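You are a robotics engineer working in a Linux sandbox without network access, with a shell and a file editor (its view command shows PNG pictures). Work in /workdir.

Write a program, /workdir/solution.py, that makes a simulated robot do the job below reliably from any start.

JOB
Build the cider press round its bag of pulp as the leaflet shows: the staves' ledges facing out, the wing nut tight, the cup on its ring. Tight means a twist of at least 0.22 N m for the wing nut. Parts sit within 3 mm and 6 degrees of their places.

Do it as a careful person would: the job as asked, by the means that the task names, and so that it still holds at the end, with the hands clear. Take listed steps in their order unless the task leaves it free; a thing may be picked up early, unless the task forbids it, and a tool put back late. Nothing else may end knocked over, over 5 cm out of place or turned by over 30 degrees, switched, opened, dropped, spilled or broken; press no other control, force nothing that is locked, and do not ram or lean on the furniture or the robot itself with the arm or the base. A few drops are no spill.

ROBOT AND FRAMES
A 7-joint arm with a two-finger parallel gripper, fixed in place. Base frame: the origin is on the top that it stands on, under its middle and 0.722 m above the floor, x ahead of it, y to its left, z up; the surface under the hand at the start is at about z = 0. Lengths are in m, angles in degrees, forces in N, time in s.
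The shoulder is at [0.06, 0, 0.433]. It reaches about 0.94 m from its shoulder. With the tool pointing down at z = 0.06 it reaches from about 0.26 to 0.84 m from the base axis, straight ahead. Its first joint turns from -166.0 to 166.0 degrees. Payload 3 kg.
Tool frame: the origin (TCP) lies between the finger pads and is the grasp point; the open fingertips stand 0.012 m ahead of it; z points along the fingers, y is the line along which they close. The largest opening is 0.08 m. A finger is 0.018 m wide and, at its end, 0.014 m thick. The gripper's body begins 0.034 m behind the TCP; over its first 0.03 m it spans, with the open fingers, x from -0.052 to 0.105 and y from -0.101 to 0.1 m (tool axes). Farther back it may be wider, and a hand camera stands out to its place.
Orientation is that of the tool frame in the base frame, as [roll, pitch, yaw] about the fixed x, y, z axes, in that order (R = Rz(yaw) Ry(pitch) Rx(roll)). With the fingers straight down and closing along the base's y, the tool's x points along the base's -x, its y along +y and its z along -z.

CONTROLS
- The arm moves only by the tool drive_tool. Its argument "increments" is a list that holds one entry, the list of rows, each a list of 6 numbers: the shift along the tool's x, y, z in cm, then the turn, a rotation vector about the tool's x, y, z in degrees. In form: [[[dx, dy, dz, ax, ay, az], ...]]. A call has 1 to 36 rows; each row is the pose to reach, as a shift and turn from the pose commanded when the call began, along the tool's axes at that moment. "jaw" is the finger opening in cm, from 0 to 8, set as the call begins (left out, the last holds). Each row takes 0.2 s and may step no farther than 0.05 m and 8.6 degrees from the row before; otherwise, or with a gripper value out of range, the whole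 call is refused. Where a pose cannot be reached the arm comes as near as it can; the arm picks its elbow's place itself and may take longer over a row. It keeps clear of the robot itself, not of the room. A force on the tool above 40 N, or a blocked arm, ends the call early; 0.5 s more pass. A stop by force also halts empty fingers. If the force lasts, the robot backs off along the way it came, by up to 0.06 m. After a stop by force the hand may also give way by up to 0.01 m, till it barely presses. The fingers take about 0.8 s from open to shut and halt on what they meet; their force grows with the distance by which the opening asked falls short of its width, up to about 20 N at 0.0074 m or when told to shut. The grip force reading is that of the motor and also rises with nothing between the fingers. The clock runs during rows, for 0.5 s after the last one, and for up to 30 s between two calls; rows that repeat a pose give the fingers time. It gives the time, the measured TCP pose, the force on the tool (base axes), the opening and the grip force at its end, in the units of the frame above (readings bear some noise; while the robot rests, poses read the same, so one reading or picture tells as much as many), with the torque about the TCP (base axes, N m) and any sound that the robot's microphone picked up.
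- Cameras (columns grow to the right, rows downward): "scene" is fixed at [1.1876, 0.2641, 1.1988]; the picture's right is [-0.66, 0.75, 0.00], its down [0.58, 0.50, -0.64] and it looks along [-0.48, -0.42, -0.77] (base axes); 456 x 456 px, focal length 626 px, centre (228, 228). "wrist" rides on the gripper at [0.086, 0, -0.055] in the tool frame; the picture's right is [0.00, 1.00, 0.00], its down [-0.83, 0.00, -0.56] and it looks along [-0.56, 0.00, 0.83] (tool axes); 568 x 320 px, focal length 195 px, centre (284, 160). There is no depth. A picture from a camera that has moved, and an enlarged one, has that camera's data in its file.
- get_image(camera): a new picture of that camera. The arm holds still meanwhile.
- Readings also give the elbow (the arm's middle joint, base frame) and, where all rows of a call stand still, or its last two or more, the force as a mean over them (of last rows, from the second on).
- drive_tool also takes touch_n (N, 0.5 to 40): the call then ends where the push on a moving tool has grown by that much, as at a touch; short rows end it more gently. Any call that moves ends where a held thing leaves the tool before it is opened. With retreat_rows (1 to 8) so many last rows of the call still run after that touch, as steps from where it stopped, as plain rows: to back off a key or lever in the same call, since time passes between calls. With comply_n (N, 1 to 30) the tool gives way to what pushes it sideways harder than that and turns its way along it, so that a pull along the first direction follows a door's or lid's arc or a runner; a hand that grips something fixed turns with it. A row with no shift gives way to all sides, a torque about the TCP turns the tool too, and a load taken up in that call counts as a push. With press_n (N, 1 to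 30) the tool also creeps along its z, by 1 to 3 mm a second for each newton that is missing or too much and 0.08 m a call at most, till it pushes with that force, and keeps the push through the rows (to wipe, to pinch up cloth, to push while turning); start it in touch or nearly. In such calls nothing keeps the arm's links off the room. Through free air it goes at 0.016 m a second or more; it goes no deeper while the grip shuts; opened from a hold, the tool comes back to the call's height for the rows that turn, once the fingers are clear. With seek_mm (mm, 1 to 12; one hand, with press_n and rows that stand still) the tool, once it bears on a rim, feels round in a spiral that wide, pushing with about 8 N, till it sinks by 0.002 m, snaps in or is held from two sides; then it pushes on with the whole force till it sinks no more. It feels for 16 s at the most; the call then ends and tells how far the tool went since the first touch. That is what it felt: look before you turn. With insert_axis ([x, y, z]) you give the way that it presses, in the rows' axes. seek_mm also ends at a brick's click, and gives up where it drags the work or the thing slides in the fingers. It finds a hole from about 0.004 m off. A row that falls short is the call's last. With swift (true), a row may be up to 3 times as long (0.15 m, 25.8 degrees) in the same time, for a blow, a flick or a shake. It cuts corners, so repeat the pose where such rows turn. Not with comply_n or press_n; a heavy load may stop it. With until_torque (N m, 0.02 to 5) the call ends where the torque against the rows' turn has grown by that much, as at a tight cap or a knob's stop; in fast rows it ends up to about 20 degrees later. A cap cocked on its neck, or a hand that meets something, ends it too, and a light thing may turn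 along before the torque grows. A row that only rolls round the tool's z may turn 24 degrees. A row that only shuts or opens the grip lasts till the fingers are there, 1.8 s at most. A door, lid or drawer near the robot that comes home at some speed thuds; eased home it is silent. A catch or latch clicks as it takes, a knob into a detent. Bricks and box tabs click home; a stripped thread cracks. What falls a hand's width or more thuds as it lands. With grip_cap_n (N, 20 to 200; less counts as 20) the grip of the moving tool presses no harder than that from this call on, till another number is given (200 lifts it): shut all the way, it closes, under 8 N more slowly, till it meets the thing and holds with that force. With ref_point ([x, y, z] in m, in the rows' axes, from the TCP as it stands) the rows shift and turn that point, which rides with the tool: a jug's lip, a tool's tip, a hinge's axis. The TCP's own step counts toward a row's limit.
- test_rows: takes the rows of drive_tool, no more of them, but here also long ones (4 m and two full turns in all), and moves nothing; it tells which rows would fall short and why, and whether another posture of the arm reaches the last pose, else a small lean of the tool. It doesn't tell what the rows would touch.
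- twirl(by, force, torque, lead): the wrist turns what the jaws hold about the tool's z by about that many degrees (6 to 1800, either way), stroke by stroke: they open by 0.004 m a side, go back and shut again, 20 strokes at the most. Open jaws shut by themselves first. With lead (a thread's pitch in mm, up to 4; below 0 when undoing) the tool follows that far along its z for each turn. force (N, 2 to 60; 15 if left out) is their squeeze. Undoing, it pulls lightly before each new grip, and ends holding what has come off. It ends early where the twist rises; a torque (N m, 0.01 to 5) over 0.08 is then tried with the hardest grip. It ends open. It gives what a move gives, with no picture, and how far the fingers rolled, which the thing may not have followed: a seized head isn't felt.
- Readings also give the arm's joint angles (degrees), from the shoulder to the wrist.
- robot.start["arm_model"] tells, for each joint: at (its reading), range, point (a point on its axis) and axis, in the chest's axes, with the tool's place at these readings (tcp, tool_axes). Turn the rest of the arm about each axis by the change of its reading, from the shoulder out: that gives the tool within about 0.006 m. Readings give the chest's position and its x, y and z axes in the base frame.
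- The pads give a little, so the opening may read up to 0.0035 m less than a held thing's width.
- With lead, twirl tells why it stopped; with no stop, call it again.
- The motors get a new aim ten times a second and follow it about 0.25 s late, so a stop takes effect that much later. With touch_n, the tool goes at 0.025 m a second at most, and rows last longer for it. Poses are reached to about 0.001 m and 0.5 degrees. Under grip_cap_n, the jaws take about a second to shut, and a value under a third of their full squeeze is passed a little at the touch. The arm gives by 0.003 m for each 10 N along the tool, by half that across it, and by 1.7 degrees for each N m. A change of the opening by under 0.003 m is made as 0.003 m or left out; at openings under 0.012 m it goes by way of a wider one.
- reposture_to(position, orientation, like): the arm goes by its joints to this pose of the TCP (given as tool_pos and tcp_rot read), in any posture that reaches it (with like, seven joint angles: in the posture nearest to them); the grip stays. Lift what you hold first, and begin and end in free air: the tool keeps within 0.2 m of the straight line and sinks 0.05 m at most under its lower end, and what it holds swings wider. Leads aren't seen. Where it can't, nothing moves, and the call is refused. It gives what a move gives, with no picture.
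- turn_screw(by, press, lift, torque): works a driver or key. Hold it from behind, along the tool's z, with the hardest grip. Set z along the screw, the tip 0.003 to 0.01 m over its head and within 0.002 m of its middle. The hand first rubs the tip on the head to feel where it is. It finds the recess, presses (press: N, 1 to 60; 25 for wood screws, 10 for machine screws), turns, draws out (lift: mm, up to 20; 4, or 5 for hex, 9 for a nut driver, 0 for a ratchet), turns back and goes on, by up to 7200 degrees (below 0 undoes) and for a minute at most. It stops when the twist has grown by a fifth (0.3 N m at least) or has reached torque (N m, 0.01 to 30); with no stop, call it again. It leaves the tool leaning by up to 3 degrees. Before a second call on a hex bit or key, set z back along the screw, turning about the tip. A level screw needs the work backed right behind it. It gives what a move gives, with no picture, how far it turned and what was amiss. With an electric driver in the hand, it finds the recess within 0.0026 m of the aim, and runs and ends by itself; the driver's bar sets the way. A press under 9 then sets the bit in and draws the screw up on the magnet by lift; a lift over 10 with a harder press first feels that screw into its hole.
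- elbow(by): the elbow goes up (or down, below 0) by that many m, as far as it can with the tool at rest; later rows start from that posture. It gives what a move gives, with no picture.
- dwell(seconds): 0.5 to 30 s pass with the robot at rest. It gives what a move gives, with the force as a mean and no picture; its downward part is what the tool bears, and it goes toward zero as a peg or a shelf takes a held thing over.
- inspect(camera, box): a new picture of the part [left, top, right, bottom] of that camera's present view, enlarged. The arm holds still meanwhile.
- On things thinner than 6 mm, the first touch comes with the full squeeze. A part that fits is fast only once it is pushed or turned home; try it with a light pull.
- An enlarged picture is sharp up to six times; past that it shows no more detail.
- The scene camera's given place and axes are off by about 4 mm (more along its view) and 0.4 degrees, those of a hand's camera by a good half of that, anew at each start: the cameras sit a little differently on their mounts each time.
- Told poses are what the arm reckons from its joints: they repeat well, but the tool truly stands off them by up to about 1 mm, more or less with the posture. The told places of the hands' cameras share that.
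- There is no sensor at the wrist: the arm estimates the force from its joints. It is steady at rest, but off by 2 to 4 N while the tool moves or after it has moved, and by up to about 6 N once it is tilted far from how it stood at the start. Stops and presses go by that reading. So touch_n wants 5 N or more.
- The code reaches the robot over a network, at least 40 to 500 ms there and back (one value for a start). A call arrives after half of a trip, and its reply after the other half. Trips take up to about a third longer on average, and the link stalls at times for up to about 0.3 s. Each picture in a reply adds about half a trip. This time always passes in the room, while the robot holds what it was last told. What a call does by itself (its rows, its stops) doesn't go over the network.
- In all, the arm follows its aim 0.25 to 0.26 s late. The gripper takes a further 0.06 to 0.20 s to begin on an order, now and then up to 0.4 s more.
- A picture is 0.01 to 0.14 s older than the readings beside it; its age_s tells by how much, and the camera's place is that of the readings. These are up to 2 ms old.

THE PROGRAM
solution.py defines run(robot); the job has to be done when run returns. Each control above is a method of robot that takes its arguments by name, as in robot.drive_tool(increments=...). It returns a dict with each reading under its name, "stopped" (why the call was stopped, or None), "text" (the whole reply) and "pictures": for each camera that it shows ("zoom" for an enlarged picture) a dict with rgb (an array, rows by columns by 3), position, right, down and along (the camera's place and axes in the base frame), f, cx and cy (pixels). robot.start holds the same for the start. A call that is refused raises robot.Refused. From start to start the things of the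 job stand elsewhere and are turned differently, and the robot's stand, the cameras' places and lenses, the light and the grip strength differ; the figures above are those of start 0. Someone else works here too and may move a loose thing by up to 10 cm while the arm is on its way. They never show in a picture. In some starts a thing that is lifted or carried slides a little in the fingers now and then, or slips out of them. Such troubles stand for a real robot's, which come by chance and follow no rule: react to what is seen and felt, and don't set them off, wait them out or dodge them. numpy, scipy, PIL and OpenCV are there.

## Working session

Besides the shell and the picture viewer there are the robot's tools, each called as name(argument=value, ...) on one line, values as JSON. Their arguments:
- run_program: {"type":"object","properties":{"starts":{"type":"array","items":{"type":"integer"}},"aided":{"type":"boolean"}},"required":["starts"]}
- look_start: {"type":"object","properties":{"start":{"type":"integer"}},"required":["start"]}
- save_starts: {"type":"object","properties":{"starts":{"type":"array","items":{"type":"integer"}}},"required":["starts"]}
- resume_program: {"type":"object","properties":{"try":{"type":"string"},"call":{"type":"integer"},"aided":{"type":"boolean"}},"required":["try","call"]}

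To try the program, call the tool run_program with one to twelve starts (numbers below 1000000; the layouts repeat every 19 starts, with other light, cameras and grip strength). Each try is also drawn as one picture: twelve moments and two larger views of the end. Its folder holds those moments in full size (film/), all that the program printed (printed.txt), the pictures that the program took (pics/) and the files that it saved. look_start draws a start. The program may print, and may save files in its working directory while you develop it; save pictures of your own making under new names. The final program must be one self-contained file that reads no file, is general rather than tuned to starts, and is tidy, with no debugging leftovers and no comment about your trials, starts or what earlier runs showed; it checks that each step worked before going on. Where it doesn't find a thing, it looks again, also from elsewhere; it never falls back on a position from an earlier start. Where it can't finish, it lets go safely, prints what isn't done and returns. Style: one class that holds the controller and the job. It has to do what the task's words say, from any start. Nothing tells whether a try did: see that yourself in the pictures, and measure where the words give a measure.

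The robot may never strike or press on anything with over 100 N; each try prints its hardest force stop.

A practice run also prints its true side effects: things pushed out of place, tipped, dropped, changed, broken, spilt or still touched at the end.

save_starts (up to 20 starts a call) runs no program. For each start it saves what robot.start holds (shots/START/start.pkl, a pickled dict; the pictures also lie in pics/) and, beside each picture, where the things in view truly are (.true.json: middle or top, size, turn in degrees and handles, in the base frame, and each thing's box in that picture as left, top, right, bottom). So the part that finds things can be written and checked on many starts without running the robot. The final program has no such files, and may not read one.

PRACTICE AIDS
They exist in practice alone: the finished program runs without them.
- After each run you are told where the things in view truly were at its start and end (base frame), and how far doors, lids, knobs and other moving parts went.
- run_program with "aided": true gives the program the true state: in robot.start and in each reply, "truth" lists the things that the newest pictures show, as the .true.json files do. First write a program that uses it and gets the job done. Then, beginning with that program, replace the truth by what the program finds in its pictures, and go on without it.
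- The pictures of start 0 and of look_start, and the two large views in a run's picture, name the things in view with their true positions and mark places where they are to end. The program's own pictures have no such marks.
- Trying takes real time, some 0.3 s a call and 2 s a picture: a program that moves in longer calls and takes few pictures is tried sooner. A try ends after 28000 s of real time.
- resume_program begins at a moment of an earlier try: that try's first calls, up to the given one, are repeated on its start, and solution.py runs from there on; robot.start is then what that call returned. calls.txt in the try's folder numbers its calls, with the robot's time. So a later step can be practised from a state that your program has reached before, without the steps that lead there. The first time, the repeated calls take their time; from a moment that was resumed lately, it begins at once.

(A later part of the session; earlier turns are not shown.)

```bash
cd /workdir; cat dev/p5_find.py
```

```text
# ---------------------------------------------------------------- finding things

CELL = 0.0025
PAD = 64
LEVEL = MAT_HEIGHT / 2
VOXEL = np.float32([CELL, CELL, LEVEL])
CERTAIN, SURE, LIKELY, POSSIBLE = 0.7, 0.6, 0.42, 0.3
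UPRIGHT, FLAT, ON_EDGE = np.eye(4), turn(Y, -90), turn(X, 90)

# For each part: how many there are, and its rests as (attitude, span and step of its turn).
PARTS = {
    "stand": (1, [(UPRIGHT, 360, 4)]),
    "hoop": (1, [(UPRIGHT, 180, 5)]),
    "half plate": (2, [(UPRIGHT, 360, 6)]),
    "wing nut": (1, [(UPRIGHT, 180, 5)]),
    "cup": (1, [(UPRIGHT, 1, 1)]),
    "disc": (1, [(UPRIGHT, 1, 1)]),
    "block": (2, [(UPRIGHT, 180, 6)]),
    "stave": (8, [(UPRIGHT, 360, 15), (FLAT, 180, 5), (ON_EDGE, 180, 5)]),
}


def is_green(rgb):
    red, green, blue = np.moveaxis(rgb + 8, -1, 0)
    return (green > 0.91 * red) & (green > 1.16 * blue)


def lattice(frame, half_x, half_y, cell):
    """Points of a level grid round the frame's origin."""
    xs, ys = np.meshgrid(np.arange(-half_x, half_x, cell), np.arange(-half_y, half_y, cell))
    return carry(frame, np.stack([xs, ys, 0 * xs], -1))


def ground(mat, points, border=0.0):
    """Height of the table or the mat under the points."""
    return MAT_HEIGHT * (np.abs(carry(inverse(mat.pose), points)[..., :2]) < MAT_SIZE / 2 + border).all(-1)


def guess_mat(views):
    """The level pose at which the mat covers most of the green in the pictures."""
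    best = (-np.inf, None)
    for yaw in np.arange(0, 180, 1.5):
        cells = lattice(shift(0.3, 0, MAT_HEIGHT) @ turn(Z, yaw), 1.0, 1.0, 0.01)
        if yaw == 0:
            seen = np.array([in_frame(v, cells) for v in views])
            green = np.sum([is_green(sample(v, cells)) for v in views] * seen, 0) / (seen.sum(0) + 0.5)
            green, corner = np.maximum(green - 0.3, -0.05).astype(np.float32), cells[0, 0, :2]
        turned = cv2.remap(green, ((cells[..., :2] - corner) / 0.01).astype(np.float32), None, cv2.INTER_LINEAR)
        cover = cv2.blur(turned, tuple(np.rint(MAT_SIZE / 0.01).astype(int)), borderType=cv2.BORDER_CONSTANT)
        if cover.max() > best[0]:
            best = (cover.max(), pose(cells.reshape(-1, 3)[cover.argmax()] * (X + Y)) @ turn(Z, yaw))
    return best[1]


def edge_field(views, cells, height, masks=None):
    """The edges on which the pictures agree in a level plane: two parts for level ones, one for upright ones.

    With masks, only the pixels that they keep are heeded, and it takes four pictures to agree fully.
    """
    rows, columns = cells.shape[:2]
    plane = np.c_[cells[0, 1] - cells[0, 0], cells[1, 0] - cells[0, 0], cells[0, 0] + height * Z]
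    total, count = np.zeros((rows, columns, 3), np.float32), np.ones((rows, columns, 1), np.float32)
    for k, view in enumerate(views):
        lens = np.array([[view.f, 0, view.centre[0]], [0, view.f, view.centre[1]], [0, 0, 1]])
        warp = lens @ view.pose[:3, :3].T @ (plane - np.outer(view.pose[:3, 3], Z))
        whole = np.ones(view.size[::-1], np.uint8)
        flat, seen, kept = (cv2.warpPerspective(image, warp, (columns, rows), flags=cv2.INTER_LINEAR | cv2.WARP_INVERSE_MAP)
                            for image in (cv2.GaussianBlur(view.image, None, 0.7), whole, masks[k] if masks else whole))
        seen = cv2.erode(seen, np.ones((5, 5)))
        x, y, w, h = cv2.boundingRect(seen)
        if w:
            part = np.s_[y:y + h, x:x + w]
            level = 8 * (cv2.blur(flat[part], (7, 7)) + 20)
            gx, gy = (cv2.Sobel(flat[part], -1, *order) / level for order in ((1, 0), (0, 1)))
            a, b = (cv2.transform(g, np.ones((1, 3))) for g in (gy * gy - gx * gx, -2 * gx * gy))
            size = np.sqrt(cv2.magnitude(a, b)) + 1e-6
            under = np.float32((view.pose[:3, 3] - cells[0, 0]) @ plane[:, :2] / CELL ** 2)
            u, v = np.arange(x, x + w, dtype="f") - under[0], np.arange(y, y + h, dtype="f")[:, None] - under[1]
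            upright = (a * (u * u - v * v) + b * 2 * u * v) / (u * u + v * v + 100)
            total[part] += cv2.merge([a, b, upright]) * (seen[part] * kept[part] / (size * (size + 0.06)))[..., None]
            count[part] += seen[part][..., None]
    return (total / np.maximum(count, 5 if masks else 1)).astype(np.float16)


def resting(shape, attitude):
    """The pose in which the shape, so turned, rests on z = 0 with its middle over the origin."""
    corners = carry(attitude, shape.corners)
    return shift(*-(corners.min(0) + corners.max(0))[:2] / 2, -corners[:, 2].min()) @ attitude


def outline(shape, rest):
    """Edge pieces of a resting shape that show from above: place, direction and weight."""
    mid, along = carry(rest, shape.mid), unit(shape.half @ rest[:3, :3].T)
    eyes = [0.45 * Z + 0.2 * heading(a) for a in range(20, 380, 45)]
    share = np.mean([showing(shape, carry(inverse(rest), eye)) & ~hidden(shape, rest, eye, mid) for eye in eyes], 0)
    keep = np.random.default_rng(0).permutation(np.flatnonzero(share > 0.3))[:90]
    weight = share * np.linalg.norm(shape.half, axis=1) * (1 - 0.3 * np.abs(along[:, 2]))
    return mid[keep], along[keep], weight[keep] / weight[keep].sum()


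def propose(name, rests, planes, cells, most):
    """Poses at which the part's outline agrees best with the edge planes, the best first."""
    shape, proposals = SHAPES[name], []
    across = bearing(cells[0, 1] - cells[0, 0])
    rows, columns = cells.shape[:2]
    for attitude, span, step in rests:
        rest = resting(shape, attitude)
        mid, along, weight = outline(shape, rest)
        best, best_yaw = np.zeros((rows, columns), np.float32), np.zeros((rows, columns))
        for yaw in range(0, span, step):
            offsets = np.rint(carry(turn(Z, yaw), mid) / [CELL, CELL, LEVEL]).astype(int) + [PAD, PAD, 0]
            sectors = np.where(np.abs(along[:, 2]) > 0.7, 12, np.rint((bearing(along.T) + yaw) / 15) % 12).astype(int)
            score = np.zeros((rows, columns), np.float32)
            for (x, y, level), sector, w in zip(offsets, sectors, weight.astype(np.float32)):
                score += w * planes(level, sector)[y:y + rows, x:x + columns]
            best_yaw[score > best] = yaw
            best = np.maximum(best, score)
        peaks = np.argwhere((best == cv2.dilate(best, np.ones((9, 9)))) & (best > 0))
        peaks = peaks[np.argsort(-best[tuple(peaks.T)])[:most]]
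        for r, c in peaks:
            proposals.append(((best[r, c] - best[tuple(peaks[-1])]) / 255,
                              pose(cells[r, c]) @ turn(Z, across + best_yaw[r, c]) @ rest))
    return sorted(proposals, key=lambda proposal: -proposal[0])


def edge_planes(views, cells, mat):
    """A function that gives the edge strengths at a level over the ground, in one of 12 directions or upright."""
    on_mat = ground(mat, cells)[..., None] > 0
    field = lru_cache(maxsize=None)(lambda level: edge_field(views, cells, level * LEVEL))

    @lru_cache(maxsize=None)
    def planes(level, sector):
        edges = np.where(on_mat, field(level + 2), field(level)) @ np.float32(heading(30 * sector) if sector < 12 else Z)
        return np.pad((255 * np.clip(edges, 0, 1) ** 0.7).astype(np.uint8), PAD)

    return planes


def overlap(a, b):
    """Whether two things would take up the same room."""
    for one, other in ((a, b), (b, a)):
        points = carry(inverse(other.pose) @ one.pose, one.shape.core)
        points = points[((points > other.shape.low) & (points < other.shape.high)).all(1) & (other.name != "mat" or points[:, 2] > 0.012)]
        if np.sum(depth_in(other.shape, points).min(1, initial=0.0) < -MM) > 0.04 * min(len(a.shape.core), len(b.shape.core)):
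            return True
    return False


def on_brink(thing, mat):
    """Whether the thing lies over the mat's edge or the rack, where it may be tilted."""
    corners = carry(thing.pose, thing.shape.corners)
    rack = (np.abs(carry(inverse(mat.pose), corners)[:, :2] - (0.28, 0.18)) < (0.13, 0.06)).all(1)
    return rack.any() or ground(mat, corners, 0.003).max() > ground(mat, corners, -0.003).min()


def spun(thing, axis, degrees):
    """A thing like this one, turned about one of its own axes through its middle."""
    middle = pose(thing.shape.centre)
    return make_thing(thing.name, thing.pose @ middle @ turn(axis, degrees) @ inverse(middle))


def likenesses(thing):
    """The thing, and the ways round that a stave can be mistaken for."""
    flips = [] if thing.name != "stave" else [Z] if thing.pose[2, 2] > 0.97 else [X, Y, Z]
    return [thing, *[spun(thing, axis, 180) for axis in flips]]


def sinking(thing, mat):
    """How far the thing reaches into the ground."""
    points = carry(thing.pose, thing.shape.skin)
    return (ground(mat, points, -0.004) - points[:, 2]).max()


def grounded(thing, mat):
    """Takes the small errors of tilt and height out of the fit of a part that rests on the ground."""
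    at = pose(middle_of(thing)) @ squared(thing.pose) @ pose(-thing.shape.centre)
    if np.linalg.norm(carry(at, thing.shape.corners) - corners_of(thing), axis=1).max() > 0.002:
        at = thing.pose
    lift = sinking(make_thing(thing.name, at), mat)
    if abs(lift) < 0.003 and thing.name != "stand":
        thing.pose = shift(z=lift) @ at
    return thing


def examine(guess, views, known, mat, rng, bias=1.0):
    """The best fit of a part that was proposed at about that pose; another way round must beat it by the bias."""
    best = refit(make_thing(guess.name, guess.pose), views, known, leeway(2.5, 0.7, 0.3, 5), rng)
    if on_brink(guess, mat) or best.support < SURE:
        tilted = refit(make_thing(guess.name, guess.pose), views, known, leeway(4, 5, 7, 6), rng)
        best = tilted if tilted.support > 1.15 * best.support and sinking(tilted, mat) < 0.002 else best
    if best.support > POSSIBLE and best.name == "stave":
        fits = [refit(t, views, known, leeway(1.5, 1, 1.5, 3), rng) for t in likenesses(best)]
        log_likeness(fits, views)
        best = max(fits, key=lambda t: t.support * (bias if t is best else 1))
    return grounded(best, mat)


def find_parts(wanted, views, cells, known, mat, rng):
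    """Finds, over the cells, as many as it can of the wanted parts (name: count)."""
    planes, found = edge_planes(views, cells, mat), []
    for name, count in wanted.items():
        taken, fits = [*known, *found], []
        for score, at in propose(name, PARTS[name][1], planes, cells, 30):
            thing = make_thing(name, shift(z=ground(mat, carry(at, SHAPES[name].centre))) @ at)
            enough = len(best_apart(fits, count, SURE)) == count
            if len(fits) > 2 * count + 5 or (enough and score < fits[-1].score - 0.03):
                break
            if not any(overlap(thing, t) for t in taken):
                fits.append(examine(thing, views, taken, mat, rng))
                fits[-1].score = fits[-2].score if enough else score
        chosen = best_apart([t for t in fits if not any(overlap(t, other) for other in taken)], count, LIKELY)
        log(name, [round(t.support, 2) for t in chosen], [(round(t.support, 2), any(overlap(t,c) for c in chosen)) for t in fits if not any(t is c for c in chosen)])
        found += chosen
    return found


def best_apart(fits, count, least):
    """The best borne out of the fits, no two of them in one place."""
    chosen = []
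    for thing in sorted(fits, key=lambda t: -t.support):
        if len(chosen) < count and thing.support > least and not any(overlap(thing, t) for t in chosen):
            chosen.append(thing)
    return chosen



def unexplained(view, known):
    """A mask of the pixels that lie neither on an edge of a known thing nor on the leaflet or the robot's stand."""
    eye, pixels = view.pose[:3, 3], np.stack(np.meshgrid(*[np.arange(2, n, 4) for n in view.size]), -1)
    rays = np.insert((pixels.reshape(-1, 2) - view.centre) / view.f, 2, 1, axis=1) @ view.pose[:3, :3].T
    mask = in_sight(view, eye + rays * (0.03 - eye[2]) / rays[:, 2:], [t for t in known if t.name not in PARTS])
    mask = cv2.resize(np.float32(mask).reshape(pixels.shape[:2]), view.size)
    for thing in known:
        shape = thing.shape
        seen = showing(shape, carry(inverse(thing.pose), eye))
        seen[seen] = in_sight(view, carry(thing.pose, shape.mid[seen]), known)
        ends = carry(thing.pose, np.stack([shape.mid - shape.half, shape.mid + shape.half], 1)[seen])
        cv2.polylines(mask, np.int32(project(view, ends).round()), False, 0, 5)
    return mask


def agreement(shape, pieces, axes, middles, volume):
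    """For many poses at once, how well those edge pieces of the shape lie on the edges in the volume."""
    def turned(vectors):
        return (np.float32(axes) @ np.float32(vectors[pieces]).T).transpose(1, 0, 2)

    voxels = (turned(shape.mid - shape.centre) + np.float32(middles).T[..., None]) / VOXEL[:, None, None]
    edges = volume.reshape(-1, 3).take(np.ravel_multi_index(np.int32(voxels + 0.5), volume.shape[:3], "clip"), 0)
    (x, y, z), up1, up2 = turned(unit(shape.half)), turned(shape.n1)[2], turned(shape.n2)[2]
    weight = np.clip(np.where(shape.sharp[pieces], 0.45 + np.maximum(up1, up2), 1 - np.abs(up1 + up2)), 0, 1)
    along = edges[..., 0] * (x * x - y * y) + edges[..., 1] * 2 * x * y + edges[..., 2] * z * z
    return np.sum(weight * np.sqrt(np.maximum(along, 0)), 1) / (weight.sum(1) + 4)


def swarm(shape, volume, rng, count):
    """Poses by chance, as axes and middles, each with one edge piece of the shape on a strong edge in the volume."""
    odds = np.maximum(np.hypot(volume[..., 0], volume[..., 1]), volume[..., 2]).ravel().astype(float) ** 3
    voxels = np.unravel_index(rng.choice(len(odds), count, p=odds / odds.sum()), volume.shape[:3])
    yaw = np.arctan2(volume[voxels][:, 1], volume[voxels][:, 0]) / 2 + np.pi * rng.integers(2, size=count)
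    angles = np.c_[yaw, rng.uniform(-1.5, 1.5, count) * rng.random(count) ** 2, rng.uniform(0, 2 * np.pi, count)]
    along, side, piece = unit(shape.half), unit(np.cross(shape.half, shape.n1)), rng.integers(len(shape.mid), size=count)
    axes = Rotation.from_euler("ZYX", angles).as_matrix() @ np.stack([along, side, np.cross(along, side)], 1)[piece]
    return axes, np.transpose(voxels) * VOXEL - np.einsum("nij,nj->ni", axes, (shape.mid - shape.centre)[piece])


def propose_fallen(name, views, cells, height, known, rng):
    """Poses in any attitude, up to that height, at which the part would explain edges that nothing else does."""
    shape, masks = SHAPES[name], [unexplained(view, known) for view in views]
    volume = np.stack([edge_field(views, cells, z, masks).transpose(1, 0, 2) for z in np.arange(0, height, LEVEL)], 2)
    volume = np.pad(np.float32(volume[1:-1, 1:-1, 1:]), [(1, 1)] * 3 + [(0, 0)])
    soft, odds = gaussian_filter(volume, (1, 1, 0.6, 0)), np.linalg.norm(shape.half, axis=1) * (0.5 + shape.sharp)
    pieces = rng.choice(len(odds), min(len(odds), 90), False, odds / odds.sum())
    axes, middles = swarm(shape, volume, rng, 400000)
    scores = np.concatenate([agreement(shape, pieces[:40], *some, soft) for some in zip(np.split(axes, 40), np.split(middles, 40))])
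    for keep, step, field in ((3000, 3, soft), (1500, 2, soft), (700, 1.4, soft), (500, 1, volume), (500, 0.7, volume)):
        best = np.argsort(-scores)[:keep]
        axes, middles, scores = axes[best], middles[best], np.zeros(keep)
        for twists in np.linspace(0, 1.4, 20)[:, None, None] * rng.normal(0, step * MM, (20, keep, 6)):
            tried = Rotation.from_rotvec(1.6 * twists[:, 3:] / shape.radius).as_matrix() @ axes, middles + twists[:, :3]
            score = agreement(shape, pieces, *tried, field)
            better, scores = score > scores, np.maximum(score, scores)
            axes[better], middles[better] = tried[0][better], tried[1][better]
    frame, earlier = pose(cells[0, 0]) @ turn(Z, bearing(cells[0, 1] - cells[0, 0])), []
    for k in np.argsort(-scores):
        at = frame @ pose(middles[k], axes[k]) @ pose(-shape.centre)
        if all(np.percentile(skin.query(carry(at, shape.marks))[0], 90) > 0.006 for skin in earlier):
            earlier.append(cKDTree(carry(at, shape.skin)))
            yield at


def righted(thing):
    """The thing, in that one of the ways round in which it looks the same that is most nearly upright."""
    step = {"block": 90, "disc": 180, "hoop": 180}.get(thing.name, 360)
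    at = max((spun(thing, X, a).pose for a in range(0, 360, step)), key=lambda at: at[2, 2])
    thing.pose = at @ turn(Z, bearing(at[2]) * (thing.name in ROUND))
    return thing


def find_lost(name, guesses, views, cells, height, known, mat, rng):
    """The three best fits of a lost part: at the guesses, in its plain rests or, failing these, lying anyhow."""
    def fits_in(thing):
        return sinking(thing, mat) < 0.006 and not any(overlap(thing, other) for other in known)

    fits = [examine(make_thing(name, at), views, known, mat, rng) for at in guesses]
    fits = [t for t in fits if not any(overlap(t, other) for other in known if other.name == name)]
    fits += find_parts({name: 1}, views, cells, known, mat, rng)
    if name != "stand" and not best_apart(fits, 1, CERTAIN):
        fallen = filter(fits_in, (make_thing(name, at) for at in propose_fallen(name, views, cells, height, known, rng)))
        fallen = filter(fits_in, [refit(t, views, known, leeway(3, 3, 4, 4), rng) for t in islice(fallen, 30)])
        fallen = [refit(spun(t, X, a), views, known, leeway(2, 2, 3, 3), rng)
                  for t in best_apart(fallen, 3, POSSIBLE) for a in (0, 180)]
        fits += [examine(righted(t), views, known, mat, rng) for t in fallen]
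    return [righted(t) for t in best_apart(fits, 3, POSSIBLE)]
```

```bash
cd /workdir; cat dev/p6_control.py
```

```text
# ---------------------------------------------------------------- the controller and the job

RUN_UP = np.array([1.5, 1.5, 5]) * MM
PECKS = [(0, 0), (0, 0), (1.2, 0), (-1.2, 0), (0, 1), (0, -1), (2.4, 0), (-2.4, 0), (1.2, 1), (-1.2, -1), (1.2, -1), (-1.2, 1)]
PITCH, STROKE, TIGHT = 1.6 * MM, (-80, 100), 0.45
Mishap, Impasse = InterruptedError, LookupError


class CiderPress:
    """Drives the robot through the leaflet's steps."""

    def __init__(self, robot):
        self.robot = robot
        self.random = np.random.default_rng(0)
        self.limits = np.array(robot.start["arm_model"]["range"]).T
        self.mount = np.eye(4)
        self.things = [make_thing("pedestal", np.eye(4))]
        self.focal = robot.start["pictures"]["wrist"]["f"]
        self.caution, self.shunned, self.tight = 1.0, [], False
        self.mat = self.stand = self.footing = None
        self.held = self.hold = self.known_hold = self.grip = None
        self.opening = robot.start["width"]
        self.note(robot.start)
        self.aim = self.above = self.tool

    # ------------------------------------------------------------ moving

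    def note(self, reply):
        self.tool = pose(reply["tool_pos"], Rotation.from_euler("xyz", reply["tcp_rot"], degrees=True).as_matrix())
        self.joints = np.array(reply["joint angles"])
        self.force, self.torque = np.array(reply["ft_force"]), np.array(reply["ft_torque"])
        self.width = reply["width"]
        self.stopped = reply["stopped"]
        self.reply = reply
        log_stop(self)
        if self.held and self.width < max(self.grip.width - 0.005, 0.3 * self.grip.width):
            part, self.held, self.aim = self.held, None, self.tool
            part.pose, part.last, part.lost = NOWHERE, self.tool @ self.hold, True
            raise Mishap(f"the {part.name} slipped out of the fingers")

    def rows(self, poses):
        twists = [twist_between(np.eye(4), inverse(self.aim) @ p) for p in poses]
        return [[np.r_[100 * t[:3], np.degrees(t[3:])].round(4).tolist() for t in twists]]

    def move(self, *targets, stride=0.025, swing=7.0, rest=0, **options):
        """Moves the tool in straight lines. Only a move that feels its way (options) may be stopped."""
        poses = [self.aim]
        for target in targets:
            start = poses[-1]
            distance, degrees = gap(start, target)
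            count = int(max(distance / stride, degrees / swing)) + 1
            poses += [twisted(start, twist_between(start, target) * (k + 1) / count) for k in range(count)]
        poses = poses[1:] + poses[-1:] * rest
        while poses:
            part, poses = poses[:36], poses[36:]
            self.note(self.robot.drive_tool(increments=self.rows(part), **options))
            distance, degrees = gap(self.tool, part[-1])
            if self.stopped or distance > 0.008 or degrees > 4:
                self.aim = self.tool
                if options:
                    return
                self.shunned.append(poses[-1] if poses else part[-1])
                raise Mishap(f"the hand did not get where it was to go: {self.stopped}")
            self.aim = part[-1]

    def jaws(self, opening, **options):
        self.opening = min(opening, 0.08)
        self.move(self.aim, jaw=round(100 * self.opening, 3), **options)

    def travel(self, joints):
        """Takes the arm to that posture through free air."""
        clutter = self.clutter()
        route = self.route(self.joints, joints, clutter)
        if route is None:
            self.shunned.append(link_poses(joints)[7])
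            raise Mishap("no free way for the arm")
        for posture in route:
            self.swing_to(posture)

    def swing_to(self, joints, splits=2):
        """Goes to the posture by the joints, in stages where the tool's path would bulge or sag."""
        places = link_poses(np.linspace(self.joints, joints, 9))[:, 7, :3, 3]
        bulge = np.linalg.norm(places - np.linspace(places[0], places[-1], 9), axis=1).max()
        if bulge > 0.14 or places[:, 2].min() < places[[0, -1], 2].min() - 0.03:
            self.swing_to((self.joints + joints) / 2, splits)
            self.swing_to(joints, splits)
            return
        target = link_poses(joints)[7]
        angles, self.above = Rotation.from_matrix(target[:3, :3]).as_euler("xyz", degrees=True), None
        try:
            reply = self.robot.reposture_to(position=target[:3, 3].tolist(), orientation=angles.tolist(), like=joints.tolist())
        except self.robot.Refused:
            log("refused", self.joints, joints, splits)
            if splits:
                self.swing_to((self.joints + joints) / 2, splits - 1)
                self.swing_to(joints, splits - 1)
            else:
                self.move(*link_poses(np.linspace(self.joints, joints, 6))[1:, 7], stride=0.015, swing=5)
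                self.above = self.aim
            return
        self.note(reply)
        log_swing(self, joints)
        arrived = not self.stopped and gap(self.tool, target)[0] < 0.01
        self.aim = self.above = target if arrived else self.tool
        if not arrived:
            self.shunned.append(target)
            raise Mishap(f"the arm was stopped on its way: {self.stopped}")

    # ------------------------------------------------------------ room for the arm and the hand

    def others(self, *skipped):
        return [t for t in self.things if t is not self.held and not any(t is s for s in skipped)]

    def clutter(self, *skipped):
        return make_clutter(self.others(*skipped))

    def floor(self, points):
        """Height up to which the room under the points counts as taken."""
        return ground(self.mat, points, 0.004) if self.mat else np.full(points.shape[:-1], 0.29)

    def room(self, centres, sizes, clutter):
        """The least free space round a set of balls (..., ball, 3)."""
        above = centres[..., 2] - self.floor(centres)
        return (np.minimum(clutter.tree.query(centres, distance_upper_bound=0.15)[0], above) - sizes).min(-1)

    def arm_room(self, joints, clutter):
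        """Free space round the arm's links, and between the hand and the arm."""
        frames = link_poses(joints)
        balls = arm_balls(frames)
        hand = np.einsum("nij,kj->nki", frames[:, 7, :3, :3], HAND_BALLS[:, :3]) + frames[:, None, 7, :3, 3]
        outer, sizes = np.concatenate([balls[:, 10:], hand], 1), np.r_[BALL_SIZE[10:], HAND_BALLS[:, 3]]
        column = np.clip(outer[..., 2:], 0.1, SHOULDER[2]) * Z + SHOULDER * (X + Y)
        girth = np.interp(outer[..., 2], (0.12, 0.2), (0.078, 0.06))
        to_column = (np.linalg.norm(outer - column, axis=2) - girth - sizes).min(1)
        to_arm = np.linalg.norm(outer[:, :, None] - balls[:, None, :4], axis=3) - BALL_SIZE[:4] - sizes[:, None]
        to_wrist = np.linalg.norm(hand[:, :, None] - balls[:, None, 7:11], axis=3) - BALL_SIZE[7:11] - HAND_BALLS[:, 3:]
        to_itself = np.minimum(to_column, to_arm.min((1, 2))) - 0.014 * self.caution
        return np.minimum.reduce([self.room(balls, BALL_SIZE, clutter), to_itself, to_wrist.min((1, 2)) + 0.02])

    def air(self, tools, clutter):
        """Free space round the hand, and what it carries, at tool poses on its way."""
        balls = HAND_BALLS
        if self.held:
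            points = carry(self.hold, self.held.shape.marks)
            balls = np.r_[balls, np.c_[points, np.full(len(points), 0.006)]]
        centres = np.einsum("nij,kj->nki", tools[:, :3, :3], balls[:, :3]) + tools[:, None, :3, 3]
        return self.room(centres, balls[:, 3], clutter)

    def hand_room(self, tool, opening, clutter, sweep=0):
        """Free space round the hand's true shape, up to 0.02 m. The fingertips may go near the ground."""
        hand = hand_shape(round(opening / MM), sweep)
        corners = carry(tool, hand.corners)
        height = corners[:, 2] - self.floor(corners)
        least = min(0.02, np.where(hand.corners[:, 2] > 0, 8 * (height - 0.7 * MM), height).min())
        return least if least < 0 else clearance(hand, tool, clutter, least)

    def strain(self, joints):
        """How awkward postures are: near the joints' ends, stretched, or with the elbow aside."""
        spare = np.minimum(joints - self.limits[0], self.limits[1] - joints)
        return (np.sum(np.maximum(1 - spare / 25, 0) ** 2, -1) + np.maximum(1 - joints[..., 3] / 55, 0) ** 2 * 3
                + (np.maximum(joints[..., 3] - 152, 0) / 8) ** 2 + (joints[..., 2] / 110) ** 2 + (joints[..., 4] / 200) ** 2)

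    def postures(self, *tools):
        """The rows of postures that take the tool through those poses, the easiest first."""
        joints = np.stack([solve_arm(tool, ROLLS).reshape(-1, 7) for tool in tools], 1)
        valid = ((joints > self.limits[0] + 4) & (joints < self.limits[1] - 4)).all((1, 2)) & (joints[..., 3] > 36).all(1)
        joints = joints[valid & (np.abs(np.diff(joints, axis=1)) < 50).all((1, 2))]
        return joints[np.argsort(self.strain(joints).max(1))]

    def freedom(self, joints, clutter):
        """Free space round the arm, the hand and its load in each posture."""
        return np.minimum(self.air(link_poses(joints)[:, 7], clutter), self.arm_room(joints, clutter) + 0.012)

    def free_stretch(self, start, end, ends, clutter):
        """How far a line of postures keeps its height and its distance, or at least gains them near the route's ends."""
        joints = np.linspace(start, end, int(np.abs(end - start).max() / 2) + 3)
        places = link_poses(joints)[:, 7, :3, 3]
        gone = np.linalg.norm(places[:, None] - ends.places, axis=2)
        needed = np.minimum(0.022, (ends.freedom - 0.003 + 0.1 * gone).min(1))
        lowest = np.minimum(0.18, (ends.places[:, 2] - 0.01 + 0.3 * gone).min(1))
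        blocked = np.flatnonzero((self.freedom(joints, clutter) < needed) | (places[:, 2] < lowest))
        return joints[max(blocked[0] - 3, 0)] if len(blocked) else end

    def raised(self, joints, height):
        """The posture most like that one with the tool higher up, and nearer to a handy reach."""
        tool = link_poses(joints)[7]
        out = (tool[:3, 3] - SHOULDER) * (X + Y)
        inward = np.clip(0.45 - np.linalg.norm(out), -height, height) * unit(out) / 2
        options = np.r_[self.postures(pose(inward + height * Z) @ tool)[:, 0], [joints]]
        return options[np.argmin(np.abs(options - joints).max(1)[:-1] + 10 * self.strain(options[:-1])) if len(options) > 1 else 0]

    def route(self, start, end, clutter):
        """The postures by which to go to the end: by way of raised ones, or else as two trees of them find."""
        both = np.array([start, end])
        ends = Record(places=link_poses(both)[:, 7, :3, 3], freedom=self.freedom(both, clutter))
        trees = [[start]], [[end]]

        def grow(tree, aim):
            path = min(tree, key=lambda path: np.linalg.norm((path[-1] - aim) * JOINT_WEIGHTS))
            tree.append([*path, self.free_stretch(path[-1], aim, ends, clutter)])
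            return tree[-1][-1]

        for attempt in range(400):
            side = attempt % 2
            if attempt < 7:
                aim = self.raised(both[side], 0.07 * ((attempt + 1) // 2)) if attempt else start
            else:
                near = trees[side][self.random.integers(len(trees[side]))][-1]
                toward = (both[1 - side] - near) * self.random.random((16, 7)) + self.random.normal(0, 30, (16, 7))
                aims = np.clip(near + toward * self.random.uniform(0.2, 1), *(self.limits + DETOUR_MARGINS))
                aim = aims[np.argmax(np.minimum(self.freedom(aims, clutter), 0.07))]
            aim = grow(trees[side], aim)
            if grow(trees[1 - side], aim) is aim:
                path, route = [*trees[0][-1], *trees[1][-1][-2::-1]], []
                while len(path) > 1:
                    path = path[next((k for k in range(len(path) - 1, 1, -1)
                                      if self.free_stretch(path[0], path[k], ends, clutter) is path[k]), 1):]
                    route.append(path[0])
                return route
        return None

    # ------------------------------------------------------------ looking

    def snap(self, points=None, margin=0.01):
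        """A picture by the hand's camera, enlarged to the points, or to all above the fingers."""
        box_ = np.array([93, 0, 475, 215])
        if points is not None:
            camera = Record(pose=self.tool @ CAMERA @ self.mount, f=self.focal, centre=WRIST_SIZE / 2)
            pixels = project(camera, points)
            pad = margin * camera.f / np.linalg.norm(points - camera.pose[:3, 3], axis=1).min()
            low, high = np.clip([pixels.min(0) - pad, pixels.max(0) + pad], 0, WRIST_SIZE)
            half = WRIST_SIZE * np.clip(((high - low) / WRIST_SIZE).max(), 1 / 6, 1) / 2
            middle = np.clip((low + high) / 2, half, WRIST_SIZE - half)
            box_ = np.r_[middle - half, middle + half]
        picture = self.robot.inspect(camera="wrist", box=np.round(box_).astype(int).tolist())["pictures"]["zoom"]
        view = make_view(picture, self.mount)
        self.aim = self.tool = view.tool = view.told @ inverse(CAMERA)
        view.blockers = [Record(shape=finger_shape(round(self.width / MM)), pose=view.tool)]
        return view

    def face(self, point, eyes, merit=None):
        """Takes the camera to the best of the eyes that it can reach, looking at the point."""
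        clutter, options = self.clutter(), []
        for k, eye in enumerate(eyes):
            along = unit(point - eye)
            side = unit(np.cross(along, [0.6, 0.8, 0.01]))
            frame = pose(eye, np.c_[side, np.cross(along, side), along])
            tools = np.array([frame @ turn(Z, roll) @ inverse(SIGHT) for roll in range(0, 360, 30)])
            for tool in tools[self.air(tools, clutter) > 0.02]:
                joints = self.postures(tool)[:12, 0]
                if len(joints):
                    cost = self.strain(joints) + np.abs(joints - self.joints).max(1) / 70
                    options.append((cost.min() - (0 if merit is None else merit[k]), joints[cost.argmin()]))
        for _, joints in sorted(options, key=lambda option: option[0])[:40]:
            if self.arm_room(joints[None], clutter)[0] > 0.02 and self.route(self.joints, joints, clutter):
                try:
                    self.travel(joints)
                    return True
                except Mishap as mishap:
                    print(f"Setback: {mishap}.")
        return False

    def survey_spots(self):
        """Points of the table to look at: those on or near the mat as the scene camera shows it."""
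        spots = np.array([(x, y, 0) for x in np.arange(-0.3, 0.95, 0.2) for y in np.arange(-0.9, 0.95, 0.2)])
        reach = np.linalg.norm(spots[:, :2] - SHOULDER[:2], axis=1)
        spots = spots[(reach > 0.13) & (reach < 0.9)]
        scene = make_view(self.robot.start["pictures"]["scene"])
        cells = np.stack([*np.meshgrid(np.arange(-0.5, 1.2, 0.01), np.arange(-1.2, 1.2, 0.01)), np.zeros((240, 170))], -1)
        green = is_green(sample(scene, cells)) & in_frame(scene, cells) & (np.linalg.norm(cells, axis=2) < 1.1)
        green = cv2.morphologyEx(green.astype(np.uint8), cv2.MORPH_OPEN, np.ones((5, 5)))
        if green.sum() > 1000:
            spots = spots[cKDTree(cells[green > 0]).query(spots)[0] < 0.19]
        return spots

    def survey(self, scatter=0.0):
        """Pictures of the whole table from above."""
        views, spots = [], [spot + self.random.normal(0, scatter, 3) * (X + Y) for spot in self.survey_spots()]
        while spots:
            here = (self.tool @ CAMERA)[:3, 3]
            spot = spots.pop(int(np.argmin([np.linalg.norm((s - here)[:2]) + 0.3 * np.radians(bearing(s - SHOULDER))
                                            for s in spots])))
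            outward = unit((spot - SHOULDER) * (X + Y))
            aside = np.array([0, -0.1, 0.1, -0.2, 0.2, 0.3])
            if self.face(spot, [spot + 0.45 * Z + a * outward for a in aside], -6 * np.abs(aside)):
                views.append(self.snap())
        return views
```

```bash
cd /workdir; cat dev/p4b_grips.py; sed -n 1,108p dev/p4_shapes.py | cut -c1-170
```

```text
# ---------------------------------------------------------------- grips and places, in mm

PAD_POINTS = np.array([(x, 0, z) for x in np.arange(-7.5, 8) for z in np.arange(-6, 11.5)])
ALL_ROUND, FROM_ABOVE = range(-180, 180, 10), range(-60, 61, 10)
ROUND = ("disc", "cup")


def pinches(frame, width, faces, xs, zs, tilts, final=()):
    """Grips that close along the frame's y on faces (x0, x1, z0, z1), with the TCP at each x and z.

    The hand leans by the tilt toward the frame's x. Only at the final tilts may it put a part in its seat.
    """
    grips, faces = [], np.array(faces)[:, None]
    frame = pose(frame[:3, 3] * MM, frame[:3, :3])
    for tilt, roll in product(tilts, (0, 180)):
        axes = turn(Y, tilt) @ turn(X, 180) @ turn(Z, roll)
        for x, z in product(xs, zs):
            pad = (carry(axes, PAD_POINTS) + (x, 0, z))[:, [0, 2]]
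            contact = pad[((pad >= faces[..., [0, 2]]) & (pad < faces[..., [1, 3]])).all(2).any(0)]
            firmness = np.linalg.norm(contact.std(0)) if len(contact) > 5 else 0
            if firmness > 2 and len(contact) > 7 * min(np.ptp(faces[0, 0, :2]), 7):
                grips.append(Record(pose=frame @ shift(x * MM, 0, z * MM) @ axes, width=width * MM,
                                    contact=carry(frame, MM * np.insert(contact.mean(0), 1, 0)),
                                    final=tilt in final, clear=None, cost=(7 / firmness) ** 2 / (1 + (width > 45))))
    return grips


def round_pinches(width, height, zs, yaws, final=()):
    return [grip for yaw in yaws for grip in pinches(turn(Z, yaw), width, [(-0.5, 0.5, 0, height)], [0], zs, FROM_ABOVE, final)]


@lru_cache(maxsize=None)
def grips_for(name):
    """All grips on a part, the firmest and best balanced first."""
    if name == "stave":
        side, back = [(-6.5, 6.5, 0, 83), (-6.5, 1.7, 83, 103)], [(-15.9, 15.9, 0, 83)]
        grips = [*pinches(np.eye(4), 31.8, side, (-2, 1.5, 7), (90, 97), FROM_ABOVE, range(0, 51)),
                 *pinches(np.eye(4), 31.8, side, (8.5, 10, 11.5), (72, 78), range(0, 61, 10), range(0, 51)),
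                 *pinches(np.eye(4), 31.8, side, (-9.5, -7, 0, 7, 9.5), (70, 50, 25), ALL_ROUND, range(0, 51)),
                 *pinches(shift(-2.4) @ turn(Z, 90), 8.2, [(-15.9, 15.9, 83, 101)], (-8, 0, 8), (97, 101), ALL_ROUND),
                 *pinches(turn(Z, 90), 13, back, (-10, 0, 10), (70, 50, 25), ALL_ROUND)]
    elif name == "hoop":
        grips = [*[grip for yaw in (0, 180) for grip in
                   pinches(turn(Z, yaw), 14, [(68.5, 90, 0, 16)], (80, 83), (14, 17), FROM_ABOVE, range(-30, 31))],
                 *[grip for yaw in (30, 60, 90, 120, 150) for side in (0, 180) for grip in
                   pinches(turn(Z, yaw + side) @ shift(66.9) @ turn(Z, 90), 5.0, [(-9, 9, 0, 16)], [0], (14, 17), (-20, 0, 20))]]
    elif name == "half plate":
        rib, across = [(-35.5, 35.5, 11, 28)], shift(26) @ turn(Z, 90)
        grips = [*pinches(across, 14, rib, (-22, -20, 20, 22), (30, 31.5, 33, 34.5), FROM_ABOVE, FROM_ABOVE),
                 *pinches(across, 14, rib, (-28, 0, 28), (25, 28), FROM_ABOVE),
                 *pinches(shift(26), 71, [(-7, 7, 11, 28)], [0], (27, 30), FROM_ABOVE)]
    elif name == "block":
        grips = pinches(np.eye(4), 20, [(-43, 43, 0, 20)], (-34, -26, -20, 0, 20, 26, 34), (15, 18, 21), FROM_ABOVE, FROM_ABOVE)
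    elif name == "disc":
        grips = round_pinches(56, 12, (13.5, 15, 16.5), range(0, 180, 20), range(-40, 41))
    elif name == "cup":
        grips = round_pinches(52, 36, (26, 32, 38), range(0, 180, 20), FROM_ABOVE)
        for yaw, tilt in product(range(0, 360, 20), range(-25, 26, 5)):
            wall = turn(Z, yaw) @ shift(23.5) @ turn(Z, 90)
            for grip in pinches(wall, 5.6, [(-9, 9, 0, 36)], [tilt / 8], [37], [tilt], [tilt]):
                grips.append(grip)
                grip.cost, grip.clear = grip.cost + 4, True
    else:
        grips = [*round_pinches(30, 26, [20], [0], [0]), *round_pinches(30, 26, [16], [0]), *round_pinches(30, 26, (16, 20), (-25, 25))]
    middle = SHAPES[name].core.mean(0)
    for grip in grips:
        grip.cost += np.linalg.norm(grip.contact - middle) / 0.05
    return sorted(grips, key=lambda grip: grip.cost)


@lru_cache(maxsize=None)
def lone_part(name):
    return make_clutter([make_thing(name, np.eye(4))])


def clears_part(name, grip):
    """Whether the hand can come into that grip without meeting the part itself."""
    if grip.clear is None:
        hand = hand_shape(round(grip.width / MM) + 5, 60)
        grip.clear = clearance(hand, grip.pose, lone_part(name)) > 0.8 * MM
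    return grip.clear


def seat(name, yaw, place, symmetry, *ways):
    """Where a part belongs in the stand's frame, and the ways there as offsets from that place."""
    def at(offset):
        return turn(Z, yaw) @ pose(np.add(place, offset) * MM)

    return Record(name=name, pose=at(0), ways=[[at(offset) for offset in [*way, 0]] for way in ways],
                  twins=[turn(Z, a) for a in range(0, 360, symmetry)])


LEAFLET = [
    *[seat("stave", yaw, (60.7, 0, 65.5), 360, [(3, 0, 112), (0, 0, 22)], [(22, 0, 45), (0, 0, 22)])
      for yaw in (0, 90, 180, 270, 45, 135, 225, 315)],
    seat("hoop", 0, (0, 0, 148.5), 180, [(0, 0, 90), (0, 0, 28)]),
    *[seat("half plate", yaw, (0.8, 0, 146.5), 360, [(4, 0, 60), (0.4, 0, 29)]) for yaw in (0, 180)],
    *[seat("block", yaw, (0, 19, 174), 180, [(0, 4, 55), (0, 0, 8)]) for yaw in (0, 180)],
    seat("disc", 0, (0, 0, 194), 20, [(0, 0, 60), (0, 0, 33)]),
    seat("wing nut", 0, (0, 0, 216), 30, [(0, 0, 44), (0, 0, 11)]),
    seat("cup", 0, (117, 0, 18.5), 5, *[[far * heading(side) + 70 * Z, near * heading(side) + 3.5 * Z, 3.5 * Z]
                                        for near, far, sides in ((32, 45, (0, -30, 30)), (34, 60, (-55, 55)), (46, 78, (-77, 77)))
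                                        for side in sides]),
]


def site(at, ways=None, seat=None, stations=None):
    """A pose at which a part lies or is to lie, with what is known of how the hand can serve it there."""
    return Record(pose=at, ways=ways, seat=seat, stations={} if stations is None else stations)


def squared(at):
    """The attitude, turned by the least that brings one of its axes upright."""
    up = at[:3, np.abs(at[2, :3]).argmax()]
    return pose(axes=Rotation.align_vectors([Z * np.sign(up[2])], [up])[0].as_matrix() @ at[:3, :3])


def presses(name, at, count, rng):
    """Ways to press on a part's top and so drag it: tool pose, opening and whether it can turn the part.

    First come those with both fingertips far apart, then that many by chance with one.
    """
    corners = SHAPES[name].corners
    heights = carry(squared(at), corners)[:, 2]
    top = carry(at, corners[heights > heights.max() - MM])
    middle, axes = top.mean(0), np.linalg.svd(top - top.mean(0))[2][:2]
    size = np.ptp(top @ axes.T, axis=0)
    for tilt, yaw in product(range(-40, 41, 10), () if name in ROUND else (90, 270)):
        attitude = turn(Z, bearing(axes[0]) + yaw) @ turn(Y, tilt) @ turn(X, 180)
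        yield pose(middle) @ attitude @ shift(-0.009 * np.sign(tilt), 0, -0.012), np.clip(size[0] - 0.036, 0.012, 0.05), True
    for opening in rng.choice([0, 0.04, 0.08], count):
        attitude = turn(heading(rng.uniform(0, 360)), rng.uniform(0, 45)) @ turn(Z, rng.uniform(0, 360)) @ turn(X, 180)
        tips = carry(attitude, hand_shape(round(opening / MM)).corners)
        tips = tips[tips[:, 2] < tips[:, 2].min() + 0.0003]
        place = middle + (rng.uniform(-1, 1, 2) * np.clip(size / 2 - 0.007, 0, 0.014 if name in ROUND else 0.03)) @ axes
        yield pose(place - tips.mean(0)) @ attitude, opening, False


def misfit(stand, seat, at):
    """Distance and angle by which a part at that pose is off its seat; the nut may be anywhere on its thread."""
    off = inverse(stand @ seat.pose) @ at
    slip = carry(off, SHAPES[seat.name].centre) - SHAPES[seat.name].centre
    distance = np.linalg.norm(slip * ((0.5, 0.5, 0.05) if seat.name == "wing nut" else (1, 1, 0.7)))
    return distance, angle(off[:3, 2], Z) if len(seat.twins) > 2 else min(gap(off, twin)[1] for twin in seat.twins)


# ---------------------------------------------------------------- the things, drawn in mm

def around(solids, count):
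    return [carry(turn(Z, 360 * k / count), solid) for k in range(count) for solid in solids]


def stand_shape():
    socket = [box(68, 71, -20, 20, 65, 83), box(50.7, 53.4, -16.7, 16.7, 65, 83),
              box(53.4, 68, 16.7, 20, 65, 83), box(53.4, 68, -20, -16.7, 65, 83)]
    spout = [box(80, 106, -12.1, 12.1, 61.5, 65), box(84, 106, 9.2, 12.1, 65, 73), box(84, 106, -12.1, -9.2, 65, 73)]
    return make_shape([box(-95, 150, -88, 88, 0, 15.8), lathe((86.2, 58), (86.2, 65), sides=48),
                       *tube(82.1, 86.2, 65, 76.2, 48, skip=1), *spout, *around(socket, 8)],
                      [lathe((62, 15), (62, 58)), lathe((46, 65), (50, 80), (50, 139), (45, 147)),
                       lathe((6, 147), (6, 219), (4, 222), sides=12)], circles=[(117, 18.3, 28.5, 1)])


def mat_shape():
    """The green mat with the rack and the leaflet that stand on it."""
    ribs = [box(162 + 66 * k, 203 + 66 * k, y - 3.3, y + 3.3, 9, 25) for k in range(4) for y in (136, 157.4, 204, 225.4)]
    leaflet = [(x, y, z) for x in (-410, 11) for y, z in ((-62, 13), (-218, 285), (-221, 283), (-65, 9))]
    easel = [(x, y, z) for x in (-410, 11) for y, z in ((-70, 9), (-259, 9), (-215, 270))]
    return make_shape([box(-469, 469, -259, 259, 0, 9), *ribs, leaflet], [easel], piece=12, grain=7, above=11)


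def stave_shape():
    tongue = [(x, y, z) for y in (-15.9, 15.9)
              for x, z in ((-6.5, 83), (1.7, 83), (1.7, 101), (-0.8, 105), (-5.2, 105), (-6.5, 103.5))]
    return make_shape([box(-6.5, 6.5, -15.9, 15.9, 0, 83), np.array(tongue)], grain=3)


def nut_shape():
    wing = [carry(shift(z=16.5) @ turn(Y, 90), lathe((5.6, 14), (5.6, 48), sides=16)),
            carry(shift(54, 0, 16.5), lathe((4.2, -9), (9, -4), (9, 4), (4.2, 9), sides=16))]
    return make_shape([lathe((15, 0), (15, 26)), *around(wing, 2)],
                      circles=[(0, 26, 6.3, 1), (0, 0, 6.3, -1)], piece=5)


SHAPES = {
    "mat": mat_shape(),
    "stand": stand_shape(),
    "stave": stave_shape(),
    "hoop": make_shape([*tube(65.3, 68.5, 0, 16, 48), *around([box(68.5, 90, -7, 7, 0, 16)], 2)]),
    "half plate": make_shape([lathe((51.2, 0), (51.2, 11), sides=20, start=-82.2, end=82.2),
                              box(19, 33, -35.5, 35.5, 11, 28)]),
    "block": make_shape([box(-43, 43, -10, 10, 0, 20)]),
    "disc": make_shape([lathe((28, 0), (28, 12))], circles=[(0, 12, 6.9, 1), (0, 0, 6.9, -1)]),
    "wing nut": nut_shape(),
    "cup": make_shape([lathe((24, 1.3), (26.1, 33.6)), lathe((26.8, 33.6), (26.8, 36.6))], [lathe((22, 0), (22, 1.3))],
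                      circles=[(0, 36.5, 23.1, 1)]),
    "pedestal": make_shape([], [box(-200, 147, -122, 222, 58, 100), lathe((100, 0), (100, 58)),
                                carry(shift(-165, 180), lathe((45, 100), (35, 1200), sides=12))], grain=8),
}


MAT_SIZE = np.array([0.938, 0.518])
MAT_HEIGHT = 0.009
NOWHERE = shift(z=-1)
TRAY = np.r_[lathe((88, 60), (88, 80)), [(0, 0, 222)]] * MM


def make_thing(name, at):
    return Record(name=name, shape=SHAPES[name], pose=at, bevel=0.1 * MM, seat=None, lost=at is NOWHERE, last=None)


def corners_of(thing):
    return carry(thing.pose, thing.shape.corners)


def middle_of(thing):
    return carry(thing.pose, thing.shape.centre)


def fingers(opening):
    inner = opening / 2
    return around([box(-9, 9, inner, inner + 14, -7, 12),
                   np.r_[box(-9, 9, inner + 2, inner + 14, -7, -7), box(-10.5, 10.5, inner + 2, inner + 27, -35, -24)]], 2)


@lru_cache(maxsize=None)
def finger_shape(opening):
    """What the fingers hide from the hand's camera, with some margin."""
    return make_shape([], [(solid[:, None] + box(-1.5, 1.5, -0.5, 0.5, -1.5, 1.5)).reshape(-1, 3)
                           for solid in fingers(opening)], grain=25)


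@lru_cache(maxsize=None)
def hand_shape(opening, sweep=0):
    """The hand in the tool frame, its fingers that many mm apart, with the room that it sweeps in backing off."""
    body = np.r_[box(-18, 18, -96, 96, -33, -33), box(-21, 21, -105, 105, -45, -45), box(-32, 32, -105, 105, -112, -100)]
    camera = np.array([(92 + x, y, -63 + z) for y in (-16, 16) for x, z in ((20, -3), (3, 20), (-20, 3), (-3, -20))])
    bracket = np.r_[box(20, 20, -9, 9, -100, -86), box(85, 85, -9, 9, -74, -58)]
    flange = np.r_[lathe((48, -155), (48, -108), sides=10), box(-27, 27, -96, -96, -155, -108)]
    solids = [*fingers(opening), body, box(-53, -30, -17, 17, -80, -42), camera, bracket, flange]
    return make_shape([], [np.r_[solid, solid - sweep * Z] for solid in solids], grain=200)


# Balls that cover the hand on its way: centre in the tool frame (mm), radius (mm).
HAND_BALLS = np.array([*[(0, y, -2, 24) for y in (-40, -14, 14, 40)],
                       *[(0, y, z, 36) for y in (-80, -40, 0, 40, 80) for z in (-52, -92)],
                       (-38, 0, -62, 30), (92, 0, -63, 25), (55, 0, -80, 22), (0, -55, -130, 52)]) * MM
CAMERA = shift(0.0856, 0, -0.0537) @ turn(Y, -34.2) @ turn(Z, 90)
SIGHT = pose(CAMERA[:3, 3]) @ turn(Y, -19)
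ROLLS = np.arange(-204.0, 116.0, 6.0)
DETOUR_MARGINS = np.array([[6, 50, 6, 6, 6, 6, 6], [-6, -6, -6, -16, -6, -6, -6]])
JOINT_WEIGHTS = np.array([1, 1, 0.7, 0.8, 0.5, 0.5, 0.25])
WRIST_SIZE = np.array([568, 320])
```

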